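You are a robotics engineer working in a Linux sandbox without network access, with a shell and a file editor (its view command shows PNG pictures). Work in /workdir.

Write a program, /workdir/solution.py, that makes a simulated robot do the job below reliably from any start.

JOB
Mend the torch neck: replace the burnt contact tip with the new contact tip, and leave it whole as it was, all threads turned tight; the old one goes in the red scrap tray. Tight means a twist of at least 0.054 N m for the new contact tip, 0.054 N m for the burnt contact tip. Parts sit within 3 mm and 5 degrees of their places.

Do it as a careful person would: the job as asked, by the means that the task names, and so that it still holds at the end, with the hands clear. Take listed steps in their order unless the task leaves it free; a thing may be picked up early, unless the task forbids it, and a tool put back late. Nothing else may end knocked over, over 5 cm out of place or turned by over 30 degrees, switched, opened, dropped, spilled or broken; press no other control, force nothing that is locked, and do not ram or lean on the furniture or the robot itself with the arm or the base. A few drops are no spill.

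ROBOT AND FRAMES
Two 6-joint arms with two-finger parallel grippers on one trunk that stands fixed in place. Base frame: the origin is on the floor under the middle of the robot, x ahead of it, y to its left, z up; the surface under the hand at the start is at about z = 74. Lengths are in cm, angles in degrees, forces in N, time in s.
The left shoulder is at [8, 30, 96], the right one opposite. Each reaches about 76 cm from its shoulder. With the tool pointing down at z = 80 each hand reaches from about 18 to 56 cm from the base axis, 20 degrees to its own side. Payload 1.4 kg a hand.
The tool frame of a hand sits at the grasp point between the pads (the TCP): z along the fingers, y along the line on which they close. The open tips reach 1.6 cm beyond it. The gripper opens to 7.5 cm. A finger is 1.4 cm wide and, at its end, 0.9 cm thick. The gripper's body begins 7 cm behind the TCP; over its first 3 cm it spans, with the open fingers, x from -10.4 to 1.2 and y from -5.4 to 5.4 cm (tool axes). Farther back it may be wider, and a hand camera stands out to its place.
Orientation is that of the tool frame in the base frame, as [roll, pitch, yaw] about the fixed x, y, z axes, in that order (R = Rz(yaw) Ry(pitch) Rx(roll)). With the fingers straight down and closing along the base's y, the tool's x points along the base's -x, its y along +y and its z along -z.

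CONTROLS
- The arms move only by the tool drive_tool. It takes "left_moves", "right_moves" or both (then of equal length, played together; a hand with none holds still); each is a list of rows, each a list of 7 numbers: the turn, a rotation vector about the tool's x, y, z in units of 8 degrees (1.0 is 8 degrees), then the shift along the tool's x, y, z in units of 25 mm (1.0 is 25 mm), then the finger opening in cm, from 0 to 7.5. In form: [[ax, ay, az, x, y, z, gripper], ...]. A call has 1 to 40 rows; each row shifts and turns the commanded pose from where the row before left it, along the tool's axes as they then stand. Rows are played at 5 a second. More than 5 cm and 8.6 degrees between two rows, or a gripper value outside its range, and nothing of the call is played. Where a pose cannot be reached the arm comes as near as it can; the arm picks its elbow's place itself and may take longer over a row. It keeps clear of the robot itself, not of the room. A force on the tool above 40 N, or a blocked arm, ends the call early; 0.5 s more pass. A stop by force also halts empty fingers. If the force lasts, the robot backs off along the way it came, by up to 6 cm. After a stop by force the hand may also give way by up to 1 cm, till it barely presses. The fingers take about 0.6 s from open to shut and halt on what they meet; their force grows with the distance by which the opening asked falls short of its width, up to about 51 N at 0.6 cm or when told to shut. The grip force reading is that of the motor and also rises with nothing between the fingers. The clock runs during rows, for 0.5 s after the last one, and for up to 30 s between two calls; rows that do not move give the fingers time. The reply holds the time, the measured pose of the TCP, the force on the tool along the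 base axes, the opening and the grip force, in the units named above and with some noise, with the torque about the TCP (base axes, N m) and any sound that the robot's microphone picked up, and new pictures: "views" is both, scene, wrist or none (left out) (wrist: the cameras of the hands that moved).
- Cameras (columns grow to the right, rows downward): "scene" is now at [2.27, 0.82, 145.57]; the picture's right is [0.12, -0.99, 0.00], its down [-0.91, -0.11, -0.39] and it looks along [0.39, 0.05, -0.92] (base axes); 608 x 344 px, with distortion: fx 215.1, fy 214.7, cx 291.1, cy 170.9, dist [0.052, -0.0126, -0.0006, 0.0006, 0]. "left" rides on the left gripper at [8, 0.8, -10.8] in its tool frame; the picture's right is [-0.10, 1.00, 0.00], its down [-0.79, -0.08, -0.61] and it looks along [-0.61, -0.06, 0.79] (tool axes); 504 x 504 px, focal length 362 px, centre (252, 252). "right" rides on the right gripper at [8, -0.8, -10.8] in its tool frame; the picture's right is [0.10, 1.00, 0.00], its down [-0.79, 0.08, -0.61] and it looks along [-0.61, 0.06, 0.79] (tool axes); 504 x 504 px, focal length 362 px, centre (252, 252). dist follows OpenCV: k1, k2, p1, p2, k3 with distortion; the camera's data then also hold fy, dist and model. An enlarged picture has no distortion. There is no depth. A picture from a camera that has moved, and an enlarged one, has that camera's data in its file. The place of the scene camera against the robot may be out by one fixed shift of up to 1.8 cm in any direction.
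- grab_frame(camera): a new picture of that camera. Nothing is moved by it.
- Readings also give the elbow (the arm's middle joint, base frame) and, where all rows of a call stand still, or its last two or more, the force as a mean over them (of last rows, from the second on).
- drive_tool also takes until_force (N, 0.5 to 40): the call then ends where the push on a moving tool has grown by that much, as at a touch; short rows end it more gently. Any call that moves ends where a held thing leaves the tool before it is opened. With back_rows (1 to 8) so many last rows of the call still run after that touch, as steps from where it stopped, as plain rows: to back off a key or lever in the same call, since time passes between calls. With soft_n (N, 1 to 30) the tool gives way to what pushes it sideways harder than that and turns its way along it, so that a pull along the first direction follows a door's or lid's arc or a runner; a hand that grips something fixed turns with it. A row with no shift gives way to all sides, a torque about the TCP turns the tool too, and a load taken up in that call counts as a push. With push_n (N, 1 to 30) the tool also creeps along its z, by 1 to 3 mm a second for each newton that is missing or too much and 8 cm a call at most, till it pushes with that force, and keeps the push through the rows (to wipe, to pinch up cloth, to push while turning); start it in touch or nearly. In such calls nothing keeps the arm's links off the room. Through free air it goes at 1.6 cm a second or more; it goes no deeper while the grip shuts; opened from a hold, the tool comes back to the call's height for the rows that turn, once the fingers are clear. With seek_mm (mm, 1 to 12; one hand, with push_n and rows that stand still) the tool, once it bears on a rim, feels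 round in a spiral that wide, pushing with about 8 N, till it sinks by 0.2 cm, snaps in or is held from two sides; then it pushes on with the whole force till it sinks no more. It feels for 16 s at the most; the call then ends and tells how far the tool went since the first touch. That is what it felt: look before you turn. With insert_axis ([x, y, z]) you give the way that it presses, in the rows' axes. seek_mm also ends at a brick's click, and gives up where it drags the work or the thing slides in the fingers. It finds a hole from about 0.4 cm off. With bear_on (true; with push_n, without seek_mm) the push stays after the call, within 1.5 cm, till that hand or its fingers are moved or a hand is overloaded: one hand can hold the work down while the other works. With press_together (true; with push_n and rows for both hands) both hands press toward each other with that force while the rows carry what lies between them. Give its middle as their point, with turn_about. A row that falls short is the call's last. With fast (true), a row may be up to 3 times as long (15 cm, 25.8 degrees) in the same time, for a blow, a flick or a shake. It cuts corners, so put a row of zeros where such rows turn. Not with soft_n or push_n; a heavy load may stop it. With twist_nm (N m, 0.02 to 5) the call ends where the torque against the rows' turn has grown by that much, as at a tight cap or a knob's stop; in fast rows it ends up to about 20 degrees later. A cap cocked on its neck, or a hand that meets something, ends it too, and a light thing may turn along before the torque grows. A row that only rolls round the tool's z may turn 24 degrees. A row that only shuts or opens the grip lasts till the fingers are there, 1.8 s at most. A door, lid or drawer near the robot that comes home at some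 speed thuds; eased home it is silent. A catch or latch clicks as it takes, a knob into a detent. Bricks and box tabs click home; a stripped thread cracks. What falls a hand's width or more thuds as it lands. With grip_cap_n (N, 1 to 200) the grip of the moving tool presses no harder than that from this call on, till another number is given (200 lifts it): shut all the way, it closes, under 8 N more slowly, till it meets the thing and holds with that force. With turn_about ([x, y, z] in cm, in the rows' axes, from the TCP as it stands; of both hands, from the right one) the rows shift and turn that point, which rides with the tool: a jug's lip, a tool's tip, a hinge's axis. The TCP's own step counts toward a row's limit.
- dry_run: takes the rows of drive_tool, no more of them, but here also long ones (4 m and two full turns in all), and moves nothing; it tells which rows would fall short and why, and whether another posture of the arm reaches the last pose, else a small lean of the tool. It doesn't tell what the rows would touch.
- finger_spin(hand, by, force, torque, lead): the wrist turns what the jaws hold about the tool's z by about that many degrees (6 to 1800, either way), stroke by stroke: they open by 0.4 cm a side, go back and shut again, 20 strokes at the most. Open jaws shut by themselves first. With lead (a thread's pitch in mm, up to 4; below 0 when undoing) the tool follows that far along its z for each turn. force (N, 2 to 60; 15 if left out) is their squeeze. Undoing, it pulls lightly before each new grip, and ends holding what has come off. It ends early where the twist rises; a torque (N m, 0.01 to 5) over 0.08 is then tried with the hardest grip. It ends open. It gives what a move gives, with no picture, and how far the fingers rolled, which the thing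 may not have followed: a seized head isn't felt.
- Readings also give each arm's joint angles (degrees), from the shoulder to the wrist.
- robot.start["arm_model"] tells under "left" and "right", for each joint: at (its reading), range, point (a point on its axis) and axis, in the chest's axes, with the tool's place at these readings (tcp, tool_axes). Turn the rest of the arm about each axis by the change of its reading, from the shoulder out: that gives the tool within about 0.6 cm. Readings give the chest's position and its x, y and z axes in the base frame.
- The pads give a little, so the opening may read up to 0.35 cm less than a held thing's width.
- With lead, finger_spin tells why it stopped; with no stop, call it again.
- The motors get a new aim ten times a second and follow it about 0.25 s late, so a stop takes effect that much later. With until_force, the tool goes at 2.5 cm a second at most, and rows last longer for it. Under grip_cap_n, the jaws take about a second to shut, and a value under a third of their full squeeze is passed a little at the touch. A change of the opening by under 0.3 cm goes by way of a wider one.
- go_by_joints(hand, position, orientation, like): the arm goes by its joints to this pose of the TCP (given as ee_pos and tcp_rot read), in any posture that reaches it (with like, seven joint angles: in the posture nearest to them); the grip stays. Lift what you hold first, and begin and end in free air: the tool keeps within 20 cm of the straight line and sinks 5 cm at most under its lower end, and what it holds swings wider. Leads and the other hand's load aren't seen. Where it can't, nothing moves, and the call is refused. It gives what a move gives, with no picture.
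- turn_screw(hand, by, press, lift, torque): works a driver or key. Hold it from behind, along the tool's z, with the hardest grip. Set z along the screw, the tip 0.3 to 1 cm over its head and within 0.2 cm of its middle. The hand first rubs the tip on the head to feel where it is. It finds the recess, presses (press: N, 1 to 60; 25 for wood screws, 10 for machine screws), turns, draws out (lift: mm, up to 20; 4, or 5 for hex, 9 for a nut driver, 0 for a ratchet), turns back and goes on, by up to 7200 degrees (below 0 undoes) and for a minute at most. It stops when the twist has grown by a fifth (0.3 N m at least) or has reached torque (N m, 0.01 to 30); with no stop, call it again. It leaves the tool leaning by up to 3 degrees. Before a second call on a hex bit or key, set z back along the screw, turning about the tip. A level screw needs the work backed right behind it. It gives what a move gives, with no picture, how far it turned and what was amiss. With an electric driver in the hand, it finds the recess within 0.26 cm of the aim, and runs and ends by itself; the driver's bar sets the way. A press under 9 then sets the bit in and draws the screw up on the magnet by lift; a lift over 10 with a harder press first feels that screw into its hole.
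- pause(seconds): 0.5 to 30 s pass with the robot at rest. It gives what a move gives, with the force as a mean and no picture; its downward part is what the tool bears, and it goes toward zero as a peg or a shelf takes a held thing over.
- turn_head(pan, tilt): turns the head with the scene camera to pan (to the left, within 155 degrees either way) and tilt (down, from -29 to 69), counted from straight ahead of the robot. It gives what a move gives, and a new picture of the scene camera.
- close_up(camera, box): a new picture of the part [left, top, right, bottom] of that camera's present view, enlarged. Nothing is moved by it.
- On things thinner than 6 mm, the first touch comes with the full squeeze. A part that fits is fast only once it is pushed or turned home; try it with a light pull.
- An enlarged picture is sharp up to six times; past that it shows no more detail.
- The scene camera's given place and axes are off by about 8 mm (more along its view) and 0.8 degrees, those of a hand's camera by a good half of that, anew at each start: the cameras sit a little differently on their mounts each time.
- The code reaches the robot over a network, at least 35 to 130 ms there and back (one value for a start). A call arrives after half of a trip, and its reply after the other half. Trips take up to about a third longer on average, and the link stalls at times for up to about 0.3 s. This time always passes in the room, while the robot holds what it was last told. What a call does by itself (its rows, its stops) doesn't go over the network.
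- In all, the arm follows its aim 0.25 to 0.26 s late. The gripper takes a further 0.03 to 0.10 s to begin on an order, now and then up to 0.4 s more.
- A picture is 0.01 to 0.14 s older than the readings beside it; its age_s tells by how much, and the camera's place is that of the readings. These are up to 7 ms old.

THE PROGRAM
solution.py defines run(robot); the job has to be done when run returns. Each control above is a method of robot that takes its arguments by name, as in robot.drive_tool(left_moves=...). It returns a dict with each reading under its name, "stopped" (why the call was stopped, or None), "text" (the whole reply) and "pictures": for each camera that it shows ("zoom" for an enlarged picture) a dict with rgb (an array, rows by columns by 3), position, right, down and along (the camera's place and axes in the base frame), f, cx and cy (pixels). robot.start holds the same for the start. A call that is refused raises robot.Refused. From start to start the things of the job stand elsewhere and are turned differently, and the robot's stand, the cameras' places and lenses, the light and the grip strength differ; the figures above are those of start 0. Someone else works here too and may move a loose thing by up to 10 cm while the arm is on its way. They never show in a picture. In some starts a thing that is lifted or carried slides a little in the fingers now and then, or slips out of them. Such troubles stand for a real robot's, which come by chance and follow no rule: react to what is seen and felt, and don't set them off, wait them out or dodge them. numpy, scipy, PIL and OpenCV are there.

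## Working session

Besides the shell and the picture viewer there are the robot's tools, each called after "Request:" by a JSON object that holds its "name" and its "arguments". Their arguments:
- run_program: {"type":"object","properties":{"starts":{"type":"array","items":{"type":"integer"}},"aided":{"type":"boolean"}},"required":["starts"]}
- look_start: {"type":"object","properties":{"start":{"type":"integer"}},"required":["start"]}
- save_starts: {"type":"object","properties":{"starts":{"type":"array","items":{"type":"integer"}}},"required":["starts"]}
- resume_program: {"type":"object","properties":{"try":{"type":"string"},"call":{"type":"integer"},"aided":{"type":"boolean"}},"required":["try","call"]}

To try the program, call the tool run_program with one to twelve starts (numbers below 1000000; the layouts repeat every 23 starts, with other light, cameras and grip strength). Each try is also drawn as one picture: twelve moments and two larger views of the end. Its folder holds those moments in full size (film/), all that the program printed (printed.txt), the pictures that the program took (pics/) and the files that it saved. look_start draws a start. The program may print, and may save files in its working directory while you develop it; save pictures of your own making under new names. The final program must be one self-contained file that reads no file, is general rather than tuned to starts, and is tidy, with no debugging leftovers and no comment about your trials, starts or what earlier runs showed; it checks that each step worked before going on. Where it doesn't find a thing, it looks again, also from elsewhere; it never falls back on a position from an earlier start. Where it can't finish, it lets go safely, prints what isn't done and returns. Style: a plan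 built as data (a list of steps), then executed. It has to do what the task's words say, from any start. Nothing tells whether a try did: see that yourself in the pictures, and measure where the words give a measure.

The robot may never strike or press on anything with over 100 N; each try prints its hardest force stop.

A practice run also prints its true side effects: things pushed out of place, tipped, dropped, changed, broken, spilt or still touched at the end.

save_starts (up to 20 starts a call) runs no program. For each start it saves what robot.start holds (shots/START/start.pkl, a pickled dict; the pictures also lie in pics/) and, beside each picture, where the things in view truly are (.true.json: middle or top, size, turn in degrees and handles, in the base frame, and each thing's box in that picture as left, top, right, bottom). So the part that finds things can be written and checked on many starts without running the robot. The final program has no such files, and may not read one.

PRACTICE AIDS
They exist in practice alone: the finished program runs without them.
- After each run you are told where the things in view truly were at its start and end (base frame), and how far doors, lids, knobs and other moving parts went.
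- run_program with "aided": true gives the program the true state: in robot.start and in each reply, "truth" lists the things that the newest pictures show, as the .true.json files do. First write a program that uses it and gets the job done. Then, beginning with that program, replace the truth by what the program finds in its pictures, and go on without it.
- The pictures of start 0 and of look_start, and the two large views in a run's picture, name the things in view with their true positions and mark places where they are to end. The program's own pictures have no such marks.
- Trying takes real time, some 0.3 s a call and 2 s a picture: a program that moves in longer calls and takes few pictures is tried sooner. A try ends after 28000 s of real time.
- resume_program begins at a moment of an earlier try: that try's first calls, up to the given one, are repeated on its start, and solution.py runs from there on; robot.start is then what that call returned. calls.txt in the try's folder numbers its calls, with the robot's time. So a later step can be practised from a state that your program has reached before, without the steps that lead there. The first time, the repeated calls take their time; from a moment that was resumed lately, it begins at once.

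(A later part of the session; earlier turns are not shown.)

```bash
            self.stroke(burnt, start, degrees, 200)
            self.thread += degrees
            tool = hand.tool()
            if hand.comes_free():
                hold = Sighting(self.bench.neck + (MOUTH_HEIGHT - 0.3) * UP, UP).moved(np.linalg.inv(tool))
                hand.part, hand.hold, burnt.place = burnt, hold, None
                hand.slide(shifted(tool, 3.5 * UP), 0.5)
                return hand.feel()
            self.stroke_back(start, degrees)
        raise Trouble("the burnt tip does not come loose")

    def scrap(self):
        bench, burnt = self.bench, self.bench.burnt
        if self.hand.part is not burnt:
            self.survey()
            if burnt.place is not None and bench.in_tray(burnt.middle()):
                self.scrapped = True
                return
            self.fetch(burnt)
        hand = self.hand
        for height in (10, 10, 10, 5, 5, 0.3):
            floor = bench.tray[:3, 3] + TRAY_FLOOR * UP
            way = hand.way_down(floor, [15, 22, 30, 38, 45])
            if way is None:
                raise Trouble("the scrap tray is out of the %s hand's reach" % hand.side)
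            target = shifted(hand.laid(floor, *way), height * UP)
            far = np.linalg.norm((target - hand.tool())[:3, 3])
            if far < 1.2:
                continue
            if height > 1:
                hand.go(target)
            else:
                hand.anchor()
                hand.slide(target, 0.6)
            hand.feel()
            if not bench.find_tray(hand.snap()) and not self.tray_from_head():
                raise Trouble("the scrap tray is not to be seen")
        middle = apply(hand.tool(), hand.hold.at(burnt.shape.middle))
        if np.linalg.norm((middle - bench.tray[:3, 3])[:2]) > 2.5:
            raise Trouble("the scrap tray has moved")
        hand.let_go(HOVER)
        picture = hand.snap()
        note("hand", arm=hand, picture=picture)
        bench.find_tray(picture)
        self.scrapped = any(bench.in_tray(guesses[0].at(burnt.shape.middle)) for guesses in bench.candidates(burnt, picture))
        if not self.scrapped:
            self.survey()
            self.scrapped = burnt.place is None or bench.in_tray(burnt.middle())

    def tray_from_head(self):
        picture = self.robot.close_up(camera="scene", box=self.box)["pictures"]["zoom"]
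        return self.bench.find_tray(dict(picture, camera=camera_pose(picture), cast=self.picture["cast"]))

    def start_tip(self):
        new = self.bench.new
        low, high = self.bring_to_neck(new, 5.5)
        hand = self.hand
        for _ in range(3):
            neck = self.line_up(high, MOUTH_HEIGHT + 0.6)
            hand.slide(upright(hand.hold, neck + (MOUTH_HEIGHT - 0.2) * UP, high), 0.2)
            hand.anchor()
            note("touch", foot=apply(hand.tool(), hand.hold.origin) - neck, force=hand.force)
            hand.drive([[0.0] * 7] * 3, push_n=4, seek_mm=4, insert_axis=(-hand.tool()[2, :3]).tolist())
            hand.anchor()
            hand.feel()
            foot = apply(hand.tool(), hand.hold.origin) - neck
            note("seek", foot=foot, force=hand.force)
            if np.linalg.norm(foot[:2]) < 0.6 and foot[2] > SEAT_HEIGHT - 0.3:
                start = upright(hand.hold, neck + (foot[2] - 0.4) * UP, high)
                hand.follow(hand.arc(start, neck, low - high, -STROKE_RISE))
                note("turned", foot=apply(hand.tool(), hand.hold.origin) - neck, force=hand.force)
                if not hand.comes_free():
                    break
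            hand.slide(shifted(hand.tool(), 1.5 * UP), 0.4)
            hand.feel()
            hand.go(upright(hand.hold, neck + 5 * UP, high))
        else:
            raise Trouble("the new tip does not take the thread")
        new.place = Sighting(self.bench.neck + SEAT_HEIGHT * UP, UP)
        hand.let_go(4)
        if self.height_on_neck(new, MOUTH_HEIGHT - 0.4) is None:
            new.place = None
            raise Trouble("the new tip did not stay in the holder")

    def tighten(self):
        """Turn till the tip sits on its shoulder and the pads slip on it against more than the twist that is asked."""
        hand, new = self.hand, self.bench.new
        start, degrees = self.reach_for_tip(-1)
        twists = []
        for count in range(1, MOST_STROKES):
            twists.append(self.stroke(new, start, degrees, CLUTCH_GRIP))
            self.stroke_back(start, degrees)
            if count * abs(degrees) > self.thread and count > 2 and min(twists[-2:]) > TIGHT_TWIST + 0.04:
                height = self.height_on_neck(new, SEAT_HEIGHT)
                if height is not None and height < SEAT_HEIGHT + 0.2:
                    self.tight = True
                    return hand.let_go()
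        raise Trouble("the new tip does not come tight")

    def fit_nozzle(self):
        bench, nozzle = self.bench, self.bench.nozzle
        yaw = self.bring_to_neck(nozzle, 8)[1]
        hand = self.hand
        neck = self.line_up(yaw, 7.3)
        hand.slide(upright(hand.hold, neck + 3.8 * UP, yaw), 0.4)
        hand.feel()
        aims = hand.led(hand.line(upright(hand.hold, neck - 4 * UP, yaw), 0.2))
        snapped = False
        for first in range(0, len(aims), 2):
            hand.send(aims[first:first + 2])
            height = (apply(hand.tool(), hand.hold.origin) - neck)[2]
            note("push", foot=apply(hand.tool(), hand.hold.origin) - neck, force=hand.force)
            if snapped or hand.force[2] > 28:
                break
            snapped = "snap" in hand.reply["text"] and height < 0.6
        hand.anchor()
        tool = hand.tool()
        if hand.comes_free():
            hand.slide(shifted(tool, (8 - height) * UP), 0.5)
            raise Trouble("the nozzle does not snap on")
        nozzle.place = Sighting(bench.neck, UP)
        hand.let_go(HOVER)
        height = self.height_on_neck(nozzle, 0)
        if height is None or height > 0.3:
            raise Trouble("the nozzle is not home")
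        self.closed = True

    def withdraw(self):
        for hand in self.hands:
            hand.rest()

    # -- after trouble

    def recover(self):
        """Get the hand clear, keeping only a part that is loose in it, and look at the bench anew."""
        hand = self.hand
        if hand is None:
            return
        hand.read(self.robot.pause(seconds=1.0))
        hand.anchor()
        part = hand.part
        if part is not None and hand.opening > 0.5:
            part.place = hand.hold.moved(hand.tool())
            if not self.bench.on_neck(part) or hand.comes_free():
                lift = max(0, self.bench.neck[2] + 8 - part.place.origin[2]) if self.bench.on_neck(part) else 3
                part.place = None
                return hand.slide(shifted(hand.tool(), lift * UP), 0.5)
        elif part is not None:
            part.place = hand.part = None
        if hand.grip < 1 or hand.clearance(hand.q) < 2:
            hand.let_go(4)
        self.survey()

    def give_up(self):
        if self.hand is not None and self.hand.part is not None:
            self.put_down()
        self.withdraw()


Step = collections.namedtuple("Step", "name act done")
PLAN = [
    Step("find the torch neck and the scrap tray", Job.look_round, lambda job: job.hand is not None),
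    Step("calibrate the hand on the neck", Job.calibrate, lambda job: job.hand.calibrated),
    Step("take the nozzle off", Job.take_nozzle_off,
         lambda job: job.tight or not (job.bench.on_neck(job.bench.nozzle) or job.hand.part is job.bench.nozzle)),
    Step("unscrew the burnt tip", Job.unscrew, lambda job: not job.bench.on_neck(job.bench.burnt)),
    Step("put the burnt tip in the scrap tray", Job.scrap, lambda job: job.scrapped),
    Step("start the new tip in its thread", Job.start_tip, lambda job: job.bench.on_neck(job.bench.new)),
    Step("screw the new tip tight", Job.tighten, lambda job: job.tight),
    Step("push the nozzle back on", Job.fit_nozzle, lambda job: job.closed),
    Step("draw the hands clear", Job.withdraw, lambda job: all(hand.resting() for hand in job.hands)),
]


def run(robot):
    job, tries = Job(robot), collections.Counter()

    def attempt(act):
        try:
            act(job)
        except (Trouble, robot.Refused) as trouble:
            print("Trouble:", trouble)
            note("TROUBLE", what=trouble)
            return False
        return True

    while True:
        step = next((step for step in PLAN if not step.done(job)), None)
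        if step is None:
            print("Done: the new tip is tight, the nozzle is on, and the burnt tip is in the scrap tray.")
            return
        tries[step] += 1
        if tries[step] > ATTEMPTS:
            attempt(Job.give_up)
            print("Not done:", "; ".join(later.name for later in PLAN[PLAN.index(step):-1]))
            return
        note("STEP", name=step.name)
        if not attempt(step.act):
            attempt(Job.recover)
E
cat > src/z_dev.py <<'E'


_run = run
def run(robot):
    try: _run(Spy(robot))
    finally: dump()
E
python3 - <<'E'
s=open('/workdir/src/dbg.py').read()
s=s.replace('''            r = f(**k); CALLS[0] += 1
''','''            r = f(**k); CALLS[0] += 1; CALLS[1] = r.get("t", CALLS[1])
            if r.get("truth"): watch(r["truth"])
''')
s=s.replace("CALLS = [0]","""CALLS = [0, 0]
SEEN = {}
def watch(things):
    for t in things:
        if "centre" in t and ("tip" in t["name"] or "nozzle" in t["name"] or "tray" in t["name"]):
            now = np.r_[t["centre"], t["tilt"] / 10]
            if t["name"] not in SEEN or np.abs(now - SEEN[t["name"]]).max() > 0.15:
                SEEN[t["name"]] = now; log(f"#{CALLS[0]}   TRUE", t["name"], t["centre"], "tilt", t["tilt"], "yaw", t["yaw"])""")
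s=s.replace('log(f"#{CALLS[0]}", kind,','log(f"#{CALLS[0]} t{CALLS[1]:.0f}", kind,')
s=s.replace('''        k["picture"] = dict(k["picture"]); k["picture"]["rgb"] = cv2.imencode(".png", k["picture"]["rgb"])[1]''','''        k["picture"] = dict(k["picture"]); k["picture"]["rgb"] = cv2.imencode(".png", k["picture"]["rgb"], [cv2.IMWRITE_PNG_COMPRESSION, 1])[1]''')
s=s.replace('''    k["kind"] = kind;''','''    if "what" in k: k["what"] = str(k["what"])
    k["kind"] = kind;''')
s=s.replace('''if a not in ("pictures", "text")''','''if a not in ("pictures", "text", "truth")''')
open('/workdir/src/dbg.py','w').write(s)
E
tools/build.sh src/z_dev.py
cat > tmp/g1.py <<'E'
import sys;sys.path.insert(0,'/workdir/tmp')
from sv import *
from solution import *
import time
TIPS={3:(62.4,7.8),5:(31,-12)}
def mkjob(n):
    J=Job(fake(n));B=J.bench;T=things(n)
    B.neck=np.r_[T['gas nozzle']['centre'][:2],84.4];B.fixture=flat_pose(B.neck,T['gas nozzle']['yaw']+180)
    B.tray=flat_pose(T['red scrap tray']['centre'],T['red scrap tray']['yaw'])
    L=T.get('leaflet',dict(centre=[75.2,1,0],yaw=-84));y=L['yaw']+90
    R=turn(UP*math.radians(y))@turn([0,-math.radians(54),0]);B.leaflet=pose(R,np.r_[L['centre'][:2],74]-9.65*heading(y)+R@[2.8,-8.7,0])
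    tip=np.r_[T['new contact tip']['centre'][:2] if 'new contact tip' in T else TIPS[n],74]
    B.new.place=Sighting(tip,UP)
    others=[B.tray[:3,3],tip]
    J.hand=min(J.hands,key=lambda hand:max(hand.reach(B.neck)+12,*map(hand.reach,others)));J.hand.calibrated=True
    return J,B
if __name__=='__main__':
  for n in range(23):
    J,B=mkjob(n);t0=time.time();h=J.hand
    B.nozzle.place=Sighting(B.neck,UP);J.choose_grip(B.nozzle);g0=LOG[-1];B.nozzle.place=None
    t1=time.time()
    hh,yaw,lean=J.choose_grip(B.new);g=LOG[-1];t2=time.time()
    hold=B.new.place.moved(np.linalg.inv(grip_pose(B.new,yaw,lean)));y=np.array(J.yaws_at_neck(hh,B.new,hold))-hh.bearing(B.neck)
    room=min(hh.room(backed(grip_pose(B.new,yaw,lean),b),3.4,B.new) for b in (0,2,4,6,8))
    h.part=B.burnt;h.hold=Sighting(HELD+1.5*np.array([.26,0,.966]),-np.array([.26,0,.966]));h.opening=1.1
    w=h.way_down(B.tray[:3,3]+.4*UP,[15,22,30,38,45])
    print(n,h.side,'noz',g0['yaw'],g0['lean'],'tip',g['hand'],g['yaw'],g['lean'],g['cost'],'room %.1f'%room,y.round(),'tray',w and (round(w[0]-h.bearing(B.tray[:3,3])),w[1]),'%.1f %.1f'%(t1-t0,t2-t1))
E
python3 tmp/g1.py
```

```text
0 right noz 0 15 tip right 0 15 0.39 room 1.0 [-60.  60.] tray (0, 15) 2.6 2.3
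1 right noz 0 15 tip right -30 15 0.18 room 1.9 [-60.  60.] tray (0, 15) 2.7 2.2
2 left noz 0 15 tip left 60 45 2.3 room 1.1 [-60.  60.] tray (0, 15) 1.7 1.5
3 left noz 0 15 tip left 0 30 0.6 room 1.6 [-60.  60.] tray (-15, 15) 1.7 2.0
4 left noz 0 22 tip left -60 38 1.65 room 1.5 [-60.  60.] tray (0, 30) 2.7 2.2
5 right noz 0 15 tip right 0 15 0.0 room 4.9 [-60.  60.] tray (0, 15) 2.5 2.3
6 right noz 0 15 tip right 0 15 0.0 room 1.7 [-60.  60.] tray (0, 15) 2.6 1.9
7 right noz 0 15 tip right 15 15 0.05 room 1.5 [-60.  60.] tray (0, 15) 1.8 1.7
8 left noz 0 15 tip left 75 52 5.33 room 0.6 [-61.  59.] tray (0, 15) 2.3 1.6
9 right noz 0 15 tip right 15 52 4.22 room 0.6 [-59.  61.] tray (0, 15) 2.3 1.6
10 right noz 0 15 tip right 0 45 2.82 room 0.8 [-60.  60.] tray (0, 30) 1.8 1.6
11 left noz 0 15 tip left 0 15 0.0 room 1.5 [-60.  60.] tray (0, 15) 2.1 1.7
12 right noz 0 15 tip right 0 15 0.0 room 4.0 [-60.  60.] tray (0, 15) 1.9 1.6
13 right noz 0 15 tip right 0 15 0.0 room 3.4 [-60.  60.] tray (0, 15) 2.2 1.5
14 left noz 0 15 tip left -30 15 0.96 room 0.9 [-60.  60.] tray (15, 22) 1.8 1.5
15 right noz 0 15 tip right 30 45 1.44 room 1.2 [-60.  60.] tray (0, 15) 1.6 1.6
16 right noz 0 15 tip right 60 45 1.97 room 1.2 [-59.  61.] tray (0, 15) 1.8 1.6
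17 left noz 0 15 tip left 15 15 2.29 room 0.7 [-60.  60.] tray (0, 15) 1.7 1.5
18 left noz 0 15 tip left 60 38 1.78 room 1.2 [-60.  60.] tray (0, 15) 1.8 1.5
19 left noz 0 15 tip left 30 15 2.05 room 0.7 [-60.  60.] tray (0, 15) 1.9 1.4
20 right noz 0 15 tip right 15 30 0.65 room 1.4 [-60.  60.] tray (0, 15) 2.2 1.5
21 right noz 0 15 tip right 15 45 1.25 room 1.3 [-60.  60.] tray (0, 30) 1.7 1.5
22 right noz 0 15 tip right 15 15 0.13 room 1.2 [-60.  60.] tray (0, 15) 1.8 2.1
```

```bash
cd /workdir; ls; wc -l src/*.py
```

```text
__pycache__
log.txt
pics
runs
shots
solution.py
src
start0
tmp
tools
  116 src/a_base.py
  276 src/b_arm.py
  231 src/c_fit.py
  187 src/d_eye.py
   58 src/dbg.py
  352 src/e_hand.py
  504 src/f_job.py
    6 src/z_dev.py
 1730 total
```

```bash
cd /workdir; cat src/a_base.py src/dbg.py src/b_arm.py src/z_dev.py
```

```text
import collections
import functools
import itertools
import math

import cv2
import numpy as np
from scipy.ndimage import gaussian_filter1d
from scipy.optimize import least_squares
from scipy.spatial.transform import Rotation

UP = np.array([0.0, 0.0, 1.0])
TABLE = 74.0


class Trouble(Exception):
    """A step did not work out."""


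# ---------------------------------------------------------------- geometry

def unit(v):
    return v / np.linalg.norm(v, axis=-1, keepdims=True)


def turn(vector):
    """Rotation matrix of a rotation vector in radians."""
    return cv2.Rodrigues(np.array(vector, float))[0]


def turn_vector(matrix):
    return Rotation.from_matrix(matrix).as_rotvec()


def pose(rotation, position):
    out = np.eye(4)
    out[:3, :3], out[:3, 3] = rotation, position
    return out


def apply(frame, points):
    return np.asarray(points) @ frame[:3, :3].T + frame[:3, 3]


def shifted(frame, shift):
    return pose(frame[:3, :3], frame[:3, 3] + shift)


def swung(frame, pivot, vector):
    """The frame turned about a point of the room."""
    rotation = turn(vector)
    return pose(rotation @ frame[:3, :3], pivot + rotation @ (frame[:3, 3] - pivot))


def blend(a, b, share):
    rotation = a[:3, :3] @ turn(share * turn_vector(a[:3, :3].T @ b[:3, :3]))
    return pose(rotation, a[:3, 3] + share * (b[:3, 3] - a[:3, 3]))


def heading(yaw):
    return np.array([math.cos(math.radians(yaw)), math.sin(math.radians(yaw)), 0.0])


def yaw_of(vector):
    return math.degrees(math.atan2(vector[1], vector[0]))


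def wrapped(degrees):
    return (degrees + 180) % 360 - 180


def flat_pose(point, yaw):
    """A frame that lies on the bench."""
    return pose(turn(UP * math.radians(yaw)), [point[0], point[1], TABLE])


def backed(tool, distance):
    return shifted(tool, -distance * tool[:3, 2])


def tool_pose(point, yaw, lean, held=(0.0, 0.0, 0.0)):
    """Fingers down, leaning toward yaw, with the tool's point `held` at `point`."""
    rotation = turn(UP * math.radians(yaw)) @ turn([0, -math.radians(lean), 0]) @ np.diag([-1.0, 1.0, -1.0])
    return pose(rotation, np.asarray(point) - rotation @ held)


def angle(a, b):
    return math.degrees(math.acos(np.clip(unit(a) @ unit(b), -1, 1)))


def camera_pose(picture):
    axes = np.array([picture["right"], picture["down"], picture["along"]]).T
    return pose(Rotation.from_matrix(axes).as_matrix(), picture["position"])


def pixel(picture, points):
    """Array indices (column, row) of points given in the camera's frame."""
    flat = points[..., :2] / points[..., 2:]
    k = picture.get("dist", (0, 0))
    r2 = (flat ** 2).sum(-1, keepdims=True)
    flat = flat * (1 + k[0] * r2 + k[1] * r2 ** 2)
    return flat * [picture["f"], picture.get("fy", picture["f"])] + [picture["cx"] - 0.5, picture["cy"] - 0.5]


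def ray(picture, pixels):
    """Directions (z = 1) in the camera's frame of pixels of an undistorted picture."""
    flat = (np.asarray(pixels, float) + 0.5 - [picture["cx"], picture["cy"]]) / picture["f"]
    return np.concatenate([flat, np.ones_like(flat[..., :1])], -1)


def ground(picture, pixels, level):
    """Where the rays of pixels meet a level plane."""
    camera = picture["camera"]
    rays = ray(picture, pixels) @ camera[:3, :3].T
    return camera[:3, 3] + rays * (level - camera[2, 3]) / np.minimum(rays[..., 2:], -1e-3)


import pickle, atexit
np.set_printoptions(precision=2, suppress=True, linewidth=180)
LOG = []
LOGF = open("log.txt", "w")
def log(*a):
    print(*a, file=LOGF, flush=True)
def dump():
    pickle.dump(LOG, open("log.pkl", "wb"))
def note(kind, **k):
    arm = k.pop("arm", None)
    if arm is not None:
        k.update(side=arm.side, q=arm.q.copy(), slack=arm.slack.copy(), errors=arm.errors.copy(), opening=arm.opening, camera=arm.camera(), eye=arm.eye(), t=arm.reply["t"])
    for n in list(k):
        if isinstance(k[n], Sighting): k[n] = (k[n].origin, k[n].axis, k[n].quality)
        if isinstance(k[n], Shape): k[n] = [a for a, b in globals().items() if b is k[n]][0]
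    if "picture" in k:
        k["picture"] = dict(k["picture"]); k["picture"]["rgb"] = cv2.imencode(".png", k["picture"]["rgb"], [cv2.IMWRITE_PNG_COMPRESSION, 1])[1]
    if "what" in k: k["what"] = str(k["what"])
    k["kind"] = kind; k["call"] = CALLS[0]; LOG.append(k)
    if kind == "sight":
        f = Sighting(*k["found"]); w = f.moved(k["camera"]); h = f.moved(k["eye"])
        log(f"#{CALLS[0]} t{k['t']:.0f} sight {k['shape']} q{f.quality:.2f} s{k['score']:.2f} room", w.origin, np.degrees(w.axis[:2]).round(1), "tool", h.origin, np.degrees(h.axis[:2]).round(1))
    elif kind == "calibrate":
        log("calibrate", k["errors"], "rms %.2f" % np.sqrt(np.mean(k["rest"] ** 2)))
    elif kind == "finger":
        log("finger", k["opening"], k["ray"], np.array(k["widths"]))
    else:
        log(f"#{CALLS[0]} t{CALLS[1]:.0f}", kind, *[f"{a}={b}" for a, b in k.items() if a not in ("kind", "call", "picture", "q", "slack", "errors", "camera", "eye", "side")])
CALLS = [0, 0]
SEEN = {}
def watch(things):
    for t in things:
        if "centre" in t and ("tip" in t["name"] or "nozzle" in t["name"] or "tray" in t["name"]):
            now = np.r_[t["centre"], t["tilt"] / 10]
            if t["name"] not in SEEN or np.abs(now - SEEN[t["name"]]).max() > 0.15:
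                SEEN[t["name"]] = now; log(f"#{CALLS[0]}   TRUE", t["name"], t["centre"], "tilt", t["tilt"], "yaw", t["yaw"])
class Spy:
    def __init__(s, robot):
        s._r = robot; s.start = robot.start; s.Refused = robot.Refused
    def __getattr__(s, name):
        f = getattr(s._r, name)
        def g(**k):
            r = f(**k); CALLS[0] += 1; CALLS[1] = r.get("t", CALLS[1])
            if r.get("truth"): watch(r["truth"])
            if name not in ("close_up", "grab_frame"):
                odd = [l for l in r["text"].split("\n") if not l.startswith(("t:", "left_", "right_", "chest", "head", "right joints", "left joints"))]
                LOG.append(dict(kind="call", call=CALLS[0], name=name, args=k, reply={a: b for a, b in r.items() if a not in ("pictures", "text", "truth")}))
                if odd or r["stopped"]: log(f"#{CALLS[0]} !!", name, r["stopped"], odd)
            return r
        return g
def state(arm, tag=""):
    T = arm.tool()
    log(f"#{CALLS[0]} t{arm.reply['t']:.0f} {tag}", T[:3, 3], "lag", (arm.q - arm.aim).round(1) if arm.aim is not None else None, "f", arm.force, "m", arm.moment, "o", arm.opening, arm.reply[arm.side + "_grasp_force"])
def truth(r, name):
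    for t in r.get("truth", []):
        if t["name"] == name and "centre" in t: return np.array(t["centre"])


# ---------------------------------------------------------------- the arm

JOINTS = [0, 1, 3, 4, 5, 6]
FRICTION = np.array([0.4, 1.7, 1.05, 1.1, 1.05, 0.8])    # degrees by which a moving joint trails its aim
SCATTER = np.array([0.12, 0.3, 0.25, 0.2, 0.18, 0.18])   # degrees by which a short move misses
PLAY = np.array([0.17, 0, 0, 0, 0, 0])                   # degrees of backlash to either side
# Errors that are calibrated: joint zeros, sag, camera shift, camera turn, shift of the whole arm.
ERROR_SIZE = np.array([2.0] * 6 + [1.5] * 3 + [0.45] * 3 + [0.5] * 3 + [2.0, 2.0, 0.1])


class Arm:
    """One arm: its kinematics, the calibration of its errors, and moves that make up for friction."""

    def __init__(self, robot, side):
        self.robot, self.side = robot, side
        model = robot.start["arm_model"][side]
        chest = np.array(robot.start["chest position"])
        self.zero = np.array(model["at"])[JOINTS]
        self.limits = np.array(model["range"])[JOINTS]
        self.points = np.array(model["point"])[JOINTS] + chest
        self.axes = unit(np.array(model["axis"])[JOINTS])
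        self.home = pose(Rotation.from_matrix(np.array(model["tool_axes"]).T).as_matrix(), model["tcp"] + chest)
        self.mount = np.linalg.inv(self.home) @ camera_pose(robot.start["pictures"][side])
        self.errors = np.zeros(len(ERROR_SIZE))
        self.lag = np.array([FRICTION, FRICTION])
        self.slack = np.zeros(6)
        self.q = self.zero.copy()
        self.aim = None
        self.grip = 7.5
        self.cast = 1.0
        self.read(robot.start)

    # -- kinematics

    def chain(self, q):
        """Tool pose and Jacobian (per radian) for joint angles."""
        rotation, shift, axes, points = np.eye(3), np.zeros(3), np.empty((6, 3)), np.empty((6, 3))
        for j in range(6):
            axes[j], points[j] = rotation @ self.axes[j], rotation @ self.points[j] + shift
            step = turn(axes[j] * math.radians(q[j] - self.zero[j]))
            rotation, shift = step @ rotation, points[j] + step @ (shift - points[j])
        tool = pose(rotation, shift) @ self.home
        return tool, np.vstack([np.cross(axes, tool[:3, 3] - points).T, axes.T])

    def invert(self, tool, seed):
        """Joint angles near the seed for a tool pose, or None."""
        q, weight = np.array(seed, float), np.array([1, 1, 1, 20, 20, 20.0])
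        for _ in range(30):
            now, jacobian = self.chain(q)
            miss = np.r_[tool[:3, 3] - now[:3, 3], turn_vector(tool[:3, :3] @ now[:3, :3].T)] * weight
            if np.linalg.norm(miss) < 1e-3:
                return q
            jacobian = jacobian * weight[:, None]
            step = np.degrees(np.linalg.solve(jacobian.T @ jacobian + 0.05 * np.eye(6), jacobian.T @ miss))
            q += step * min(1, 20 / np.abs(step).max())
        return None

    def levers(self, q):
        """How much the hand's weight loads the three pitch joints."""
        tool, jacobian = self.chain(q)
        arm = tool[:3, :3] @ [-4.0, 0.0, -11.0]
        return -(jacobian[2] + np.cross(jacobian[3:].T, arm)[:, 2])[1:4] / 30

    def bias(self, q, slack, errors=None):
        """True joint angles less their readings."""
        errors = self.errors if errors is None else errors
        return errors[:6] + np.r_[0, errors[6:9] * self.levers(q), 0, 0] - slack

    def tool(self, q=None, slack=None, errors=None):
        """Where the tool truly is."""
        q, slack = self.q if q is None else q, self.slack if slack is None else slack
        errors = self.errors if errors is None else errors
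        return shifted(self.chain(q + self.bias(q, slack, errors))[0], errors[15:])

    def eye(self, errors=None):
        """The hand camera's true pose in the tool's frame."""
        errors = self.errors if errors is None else errors
        return pose(turn(np.radians(errors[12:15])) @ self.mount[:3, :3], self.mount[:3, 3] + errors[9:12])

    def camera(self):
        return self.tool() @ self.eye()

    def bearing(self, point):
        return yaw_of(point - self.errors[15:] - self.points[0])

    def reach(self, point):
        return np.linalg.norm((point - self.points[0])[:2])

    def seed(self, tool):
        """Joint angles from which the search for a pose converges."""
        bearing = self.bearing(tool[:3, 3])
        roll = wrapped(yaw_of(tool[:3, 1]) - 90 - bearing)
        return np.array([bearing * self.axes[0][2], 25, 90, 55, 90, roll * self.axes[5][2]])

    def solve(self, tool, seed=None, margin=3.0):
        """Readings at which the tool truly has this pose, well inside the joints' ranges, or None."""
        true = self.invert(shifted(tool, -self.errors[15:]), self.seed(tool) if seed is None else seed)
        if true is None:
            return None
        q = true - self.bias(true, self.slack)
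        q = true - self.bias(q, self.slack)
        inside = (q > self.limits[:, 0] + margin).all() and (q < self.limits[:, 1] - margin).all()
        return q if inside and q[2] > 26 + 2 * margin else None

    # -- talking to the robot

    def read(self, reply):
        side = self.side
        rough = np.array(reply[side + "_joint angles"])[JOINTS]
        rotation = Rotation.from_euler("xyz", reply[side + "_tcp_rot"], degrees=True).as_matrix()
        fine = self.invert(pose(rotation, reply[side + "_ee_pos"]), rough)
        q = rough if fine is None or np.abs(fine - rough).max() > 1 else fine
        self.slack = np.clip(self.slack + q - self.q, -PLAY, PLAY)
        self.q, self.reply = q, reply
        self.opening = reply[side + "_opening"]
        self.force = np.array(reply[side + "_force"])
        self.moment = np.array(reply[side + "_moment"])

    def anchor(self):
        """Make the commanded pose a known one: the pose that the hand has now."""
        q = np.clip(self.q, self.limits[:, 0] + 1, self.limits[:, 1] - 1)
        tool = self.chain(q)[0]
        euler = Rotation.from_matrix(tool[:3, :3]).as_euler("xyz", degrees=True)
        self.read(self.robot.go_by_joints(hand=self.side, position=tool[:3, 3].tolist(), orientation=euler.tolist()))
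        self.aim = q

    def send(self, aims, grip=None, **options):
        """Play joint aims as rows."""
        if self.aim is None:
            self.anchor()
        grips = np.broadcast_to(self.grip if grip is None else grip, len(aims))
        rows, last = [], self.aim
        for aim, opening in zip(aims, grips):
            aim = np.clip(aim, self.limits[:, 0] + 0.5, self.limits[:, 1] - 0.5)
            for count in itertools.count(1):
                tools = [self.chain(last + (aim - last) * k / count)[0] for k in range(count + 1)]
                steps = [np.linalg.inv(a) @ b for a, b in zip(tools, tools[1:])]
                part = np.array([np.r_[np.degrees(turn_vector(s[:3, :3])) / 8, s[:3, 3] / 2.5, opening] for s in steps])
                if np.linalg.norm(part[:, :3], axis=1).max() < 1.05 and np.linalg.norm(part[:, 3:6], axis=1).max() < 1.9:
                    break
            rows += part.tolist()
            last = aim
        self.aim, self.grip = last, float(grips[-1])
        for first in range(0, len(rows), 40):
            self.drive(rows[first:first + 40], **options)

    def drive(self, rows, **options):
        reply = self.robot.drive_tool(**{self.side + "_moves": rows}, **options)
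        self.read(reply)
        if reply["stopped"] or "out of reach" in reply["text"]:
            self.aim = None
            raise Trouble("the %s arm stopped: %s" % (self.side, reply["stopped"] or "out of reach"))

    # -- moves

    def led(self, path):
        """Aims that make the joints follow a path of joint angles in spite of their friction."""
        aims, last, way = [], self.q, np.zeros(6)
        moving = np.ptp([last] + path, axis=0) > 0.7 * SCATTER
        for q in path:
            way = np.clip(way + (q - last) / 0.06, -1, 1) * moving
            aims.append(q + way * np.where(way > 0, self.lag[0], self.lag[1]))
            last = q
        return aims

    def follow(self, path, grip=None, **options):
        """Run along a path of joint angles and come to rest at its end."""
        aims = self.led(path)
        self.send(aims + [aims[-1]] * 2 + [path[-1]], grip, **options)

    def trace(self, tools):
        """Joint angles along a row of true tool poses."""
        path = [self.q]
        for tool in tools:
            path.append(self.solve(tool, path[-1], margin=0.5))
            if path[-1] is None:
                raise Trouble("a place is out of the %s arm's reach" % self.side)
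        return path[1:]

    def line(self, target, step=1.0):
        """Joint angles along the straight way to a true tool pose."""
        start = self.tool()
        far = np.linalg.norm(target[:3, 3] - start[:3, 3])
        swing = np.degrees(np.linalg.norm(turn_vector(start[:3, :3].T @ target[:3, :3])))
        count = max(1, math.ceil(far / step), math.ceil(swing / 4))
        return self.trace(blend(start, target, k / count) for k in range(1, count + 1))

    def arc(self, start, pivot, degrees, rise=0.0):
        """Joint angles for a turn about an upright axis."""
        count = max(1, math.ceil(abs(degrees) / 5))
        shares = np.arange(1, count + 1) / count
        return self.trace(shifted(swung(start, pivot, UP * math.radians(degrees * s)), UP * rise * s) for s in shares)

    def sweep(self, q, start=None):
        """Joint angles on the direct way between two postures."""
        start = self.q if start is None else start
        far = np.linalg.norm(self.chain(q)[0][:3, 3] - self.chain(start)[0][:3, 3])
        count = max(1, math.ceil(np.abs((q - start) / [4, 4, 5, 5, 5, 7]).max()), math.ceil(far / 2))
        return [start + (q - start) * k / count for k in range(1, count + 1)]

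    def slide(self, target, step=1.0, grip=None):
        self.follow(self.line(target, step), grip)

    def miss(self, target, point, tolerance):
        """How far a point of the tool and the tool's attitude are from a target, in units of
        the tolerance (tool x, tool y, height, tilt, yaw), and how the joints change that."""
        now, jacobian = self.tool(), self.chain(self.q)[1]
        across = unit(now[:3, 1] * [1, 1, 0])
        scale = np.zeros((6, 6))
        scale[:3, :3] = np.array([np.cross(UP, across), across, UP]) / np.array(tolerance[:3])[:, None]
        scale[3:, 3:] = np.diag(1 / np.radians([tolerance[3], tolerance[3], tolerance[4]]))
        jacobian[:3] += np.cross(jacobian[3:].T, now[:3, :3] @ point).T
        miss = np.r_[apply(target, point) - apply(now, point), turn_vector(target[:3, :3] @ now[:3, :3].T)]
        return scale @ miss, scale @ jacobian * math.pi / 180

    def nudge(self, miss, jacobian):
        """Move those joints that are likely to leave the least miss, and learn their friction.
        Returns whether any move promised a gain."""
        best, step = 0.8 * (miss ** 2).sum(), np.zeros(6)
        for count in range(1, 7):
            for chosen in map(list, itertools.combinations(range(6), count)):
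                part = jacobian[:, chosen]
                change = np.linalg.solve(part.T @ part + 0.01 * np.eye(count), part.T @ miss)
                scatter = np.maximum(SCATTER[chosen], 1.6 * SCATTER[chosen] - np.abs(change))
                cost = ((miss - part @ change) ** 2).sum() + ((part * scatter) ** 2).sum()
                if cost < best:
                    best, step = cost, np.zeros(6)
                    step[chosen] = change
        if not step.any():
            return False
        way = np.sign(step)
        before, goal = self.q, self.q + step + np.abs(way) * (way * PLAY - self.slack)
        aim = goal + way * np.where(way > 0, self.lag[0], self.lag[1])
        self.send([aim] * 3 + [goal])
        for j in np.flatnonzero(way):
            row = int(way[j] < 0)
            trailed = (aim[j] - self.q[j]) * way[j]
            moved = (self.q[j] - before[j]) * way[j] > 0.08
            lag = self.lag[row, j] + (0.4 * (trailed - self.lag[row, j]) if moved else 0.12)
            self.lag[row, j] = np.clip(lag, 0.4 * FRICTION[j], 1.8 * FRICTION[j])
        return True

    def settle(self, target, point, tolerance, tries=6):
        """Nudge the joints till the tool is within the tolerance of a target. Returns the miss that is left."""
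        self.anchor()
        miss, jacobian = self.miss(target, point, tolerance)
        for _ in range(tries):
            if np.abs(miss).max() < 1 or not self.nudge(miss, jacobian):
                break
            miss, jacobian = self.miss(target, point, tolerance)
        note("settle", miss=miss * np.array(tolerance)[[0, 1, 2, 3, 3, 4]], tries=_)
        return np.abs(miss).max()

    def fingers(self, opening, rows=4, **options):
        """Set the opening with the arm at rest."""
        if self.aim is None:
            self.anchor()
        self.send([self.aim] * rows, opening, **options)

    # -- pictures

    def snap(self):
        picture = self.robot.grab_frame(camera=self.side)["pictures"][self.side]
        self.cast = colour_cast(picture["rgb"])
        return dict(picture, camera=self.camera(), cast=self.cast)

    def zoom(self, points, border=12, most=6):
        """An enlarged picture that takes in these points, given in the hand camera's frame."""
        view = self.robot.start["pictures"][self.side]
        size, pixels = len(view["rgb"]), pixel(view, np.reshape(points, (-1, 3)))
        low, high = pixels.min(0), pixels.max(0)
        half = int(np.clip((high - low).max() / 2 + border, size / 2 / most, size / 2))
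        x, y = np.clip((low + high) / 2, half, size - half).astype(int).tolist()
        reply = self.robot.close_up(camera=self.side, box=[x - half, y - half, x + half, y + half])
        return dict(reply["pictures"]["zoom"], camera=self.camera(), cast=self.cast)


_run = run
def run(robot):
    try: _run(Spy(robot))
    finally: dump()
```

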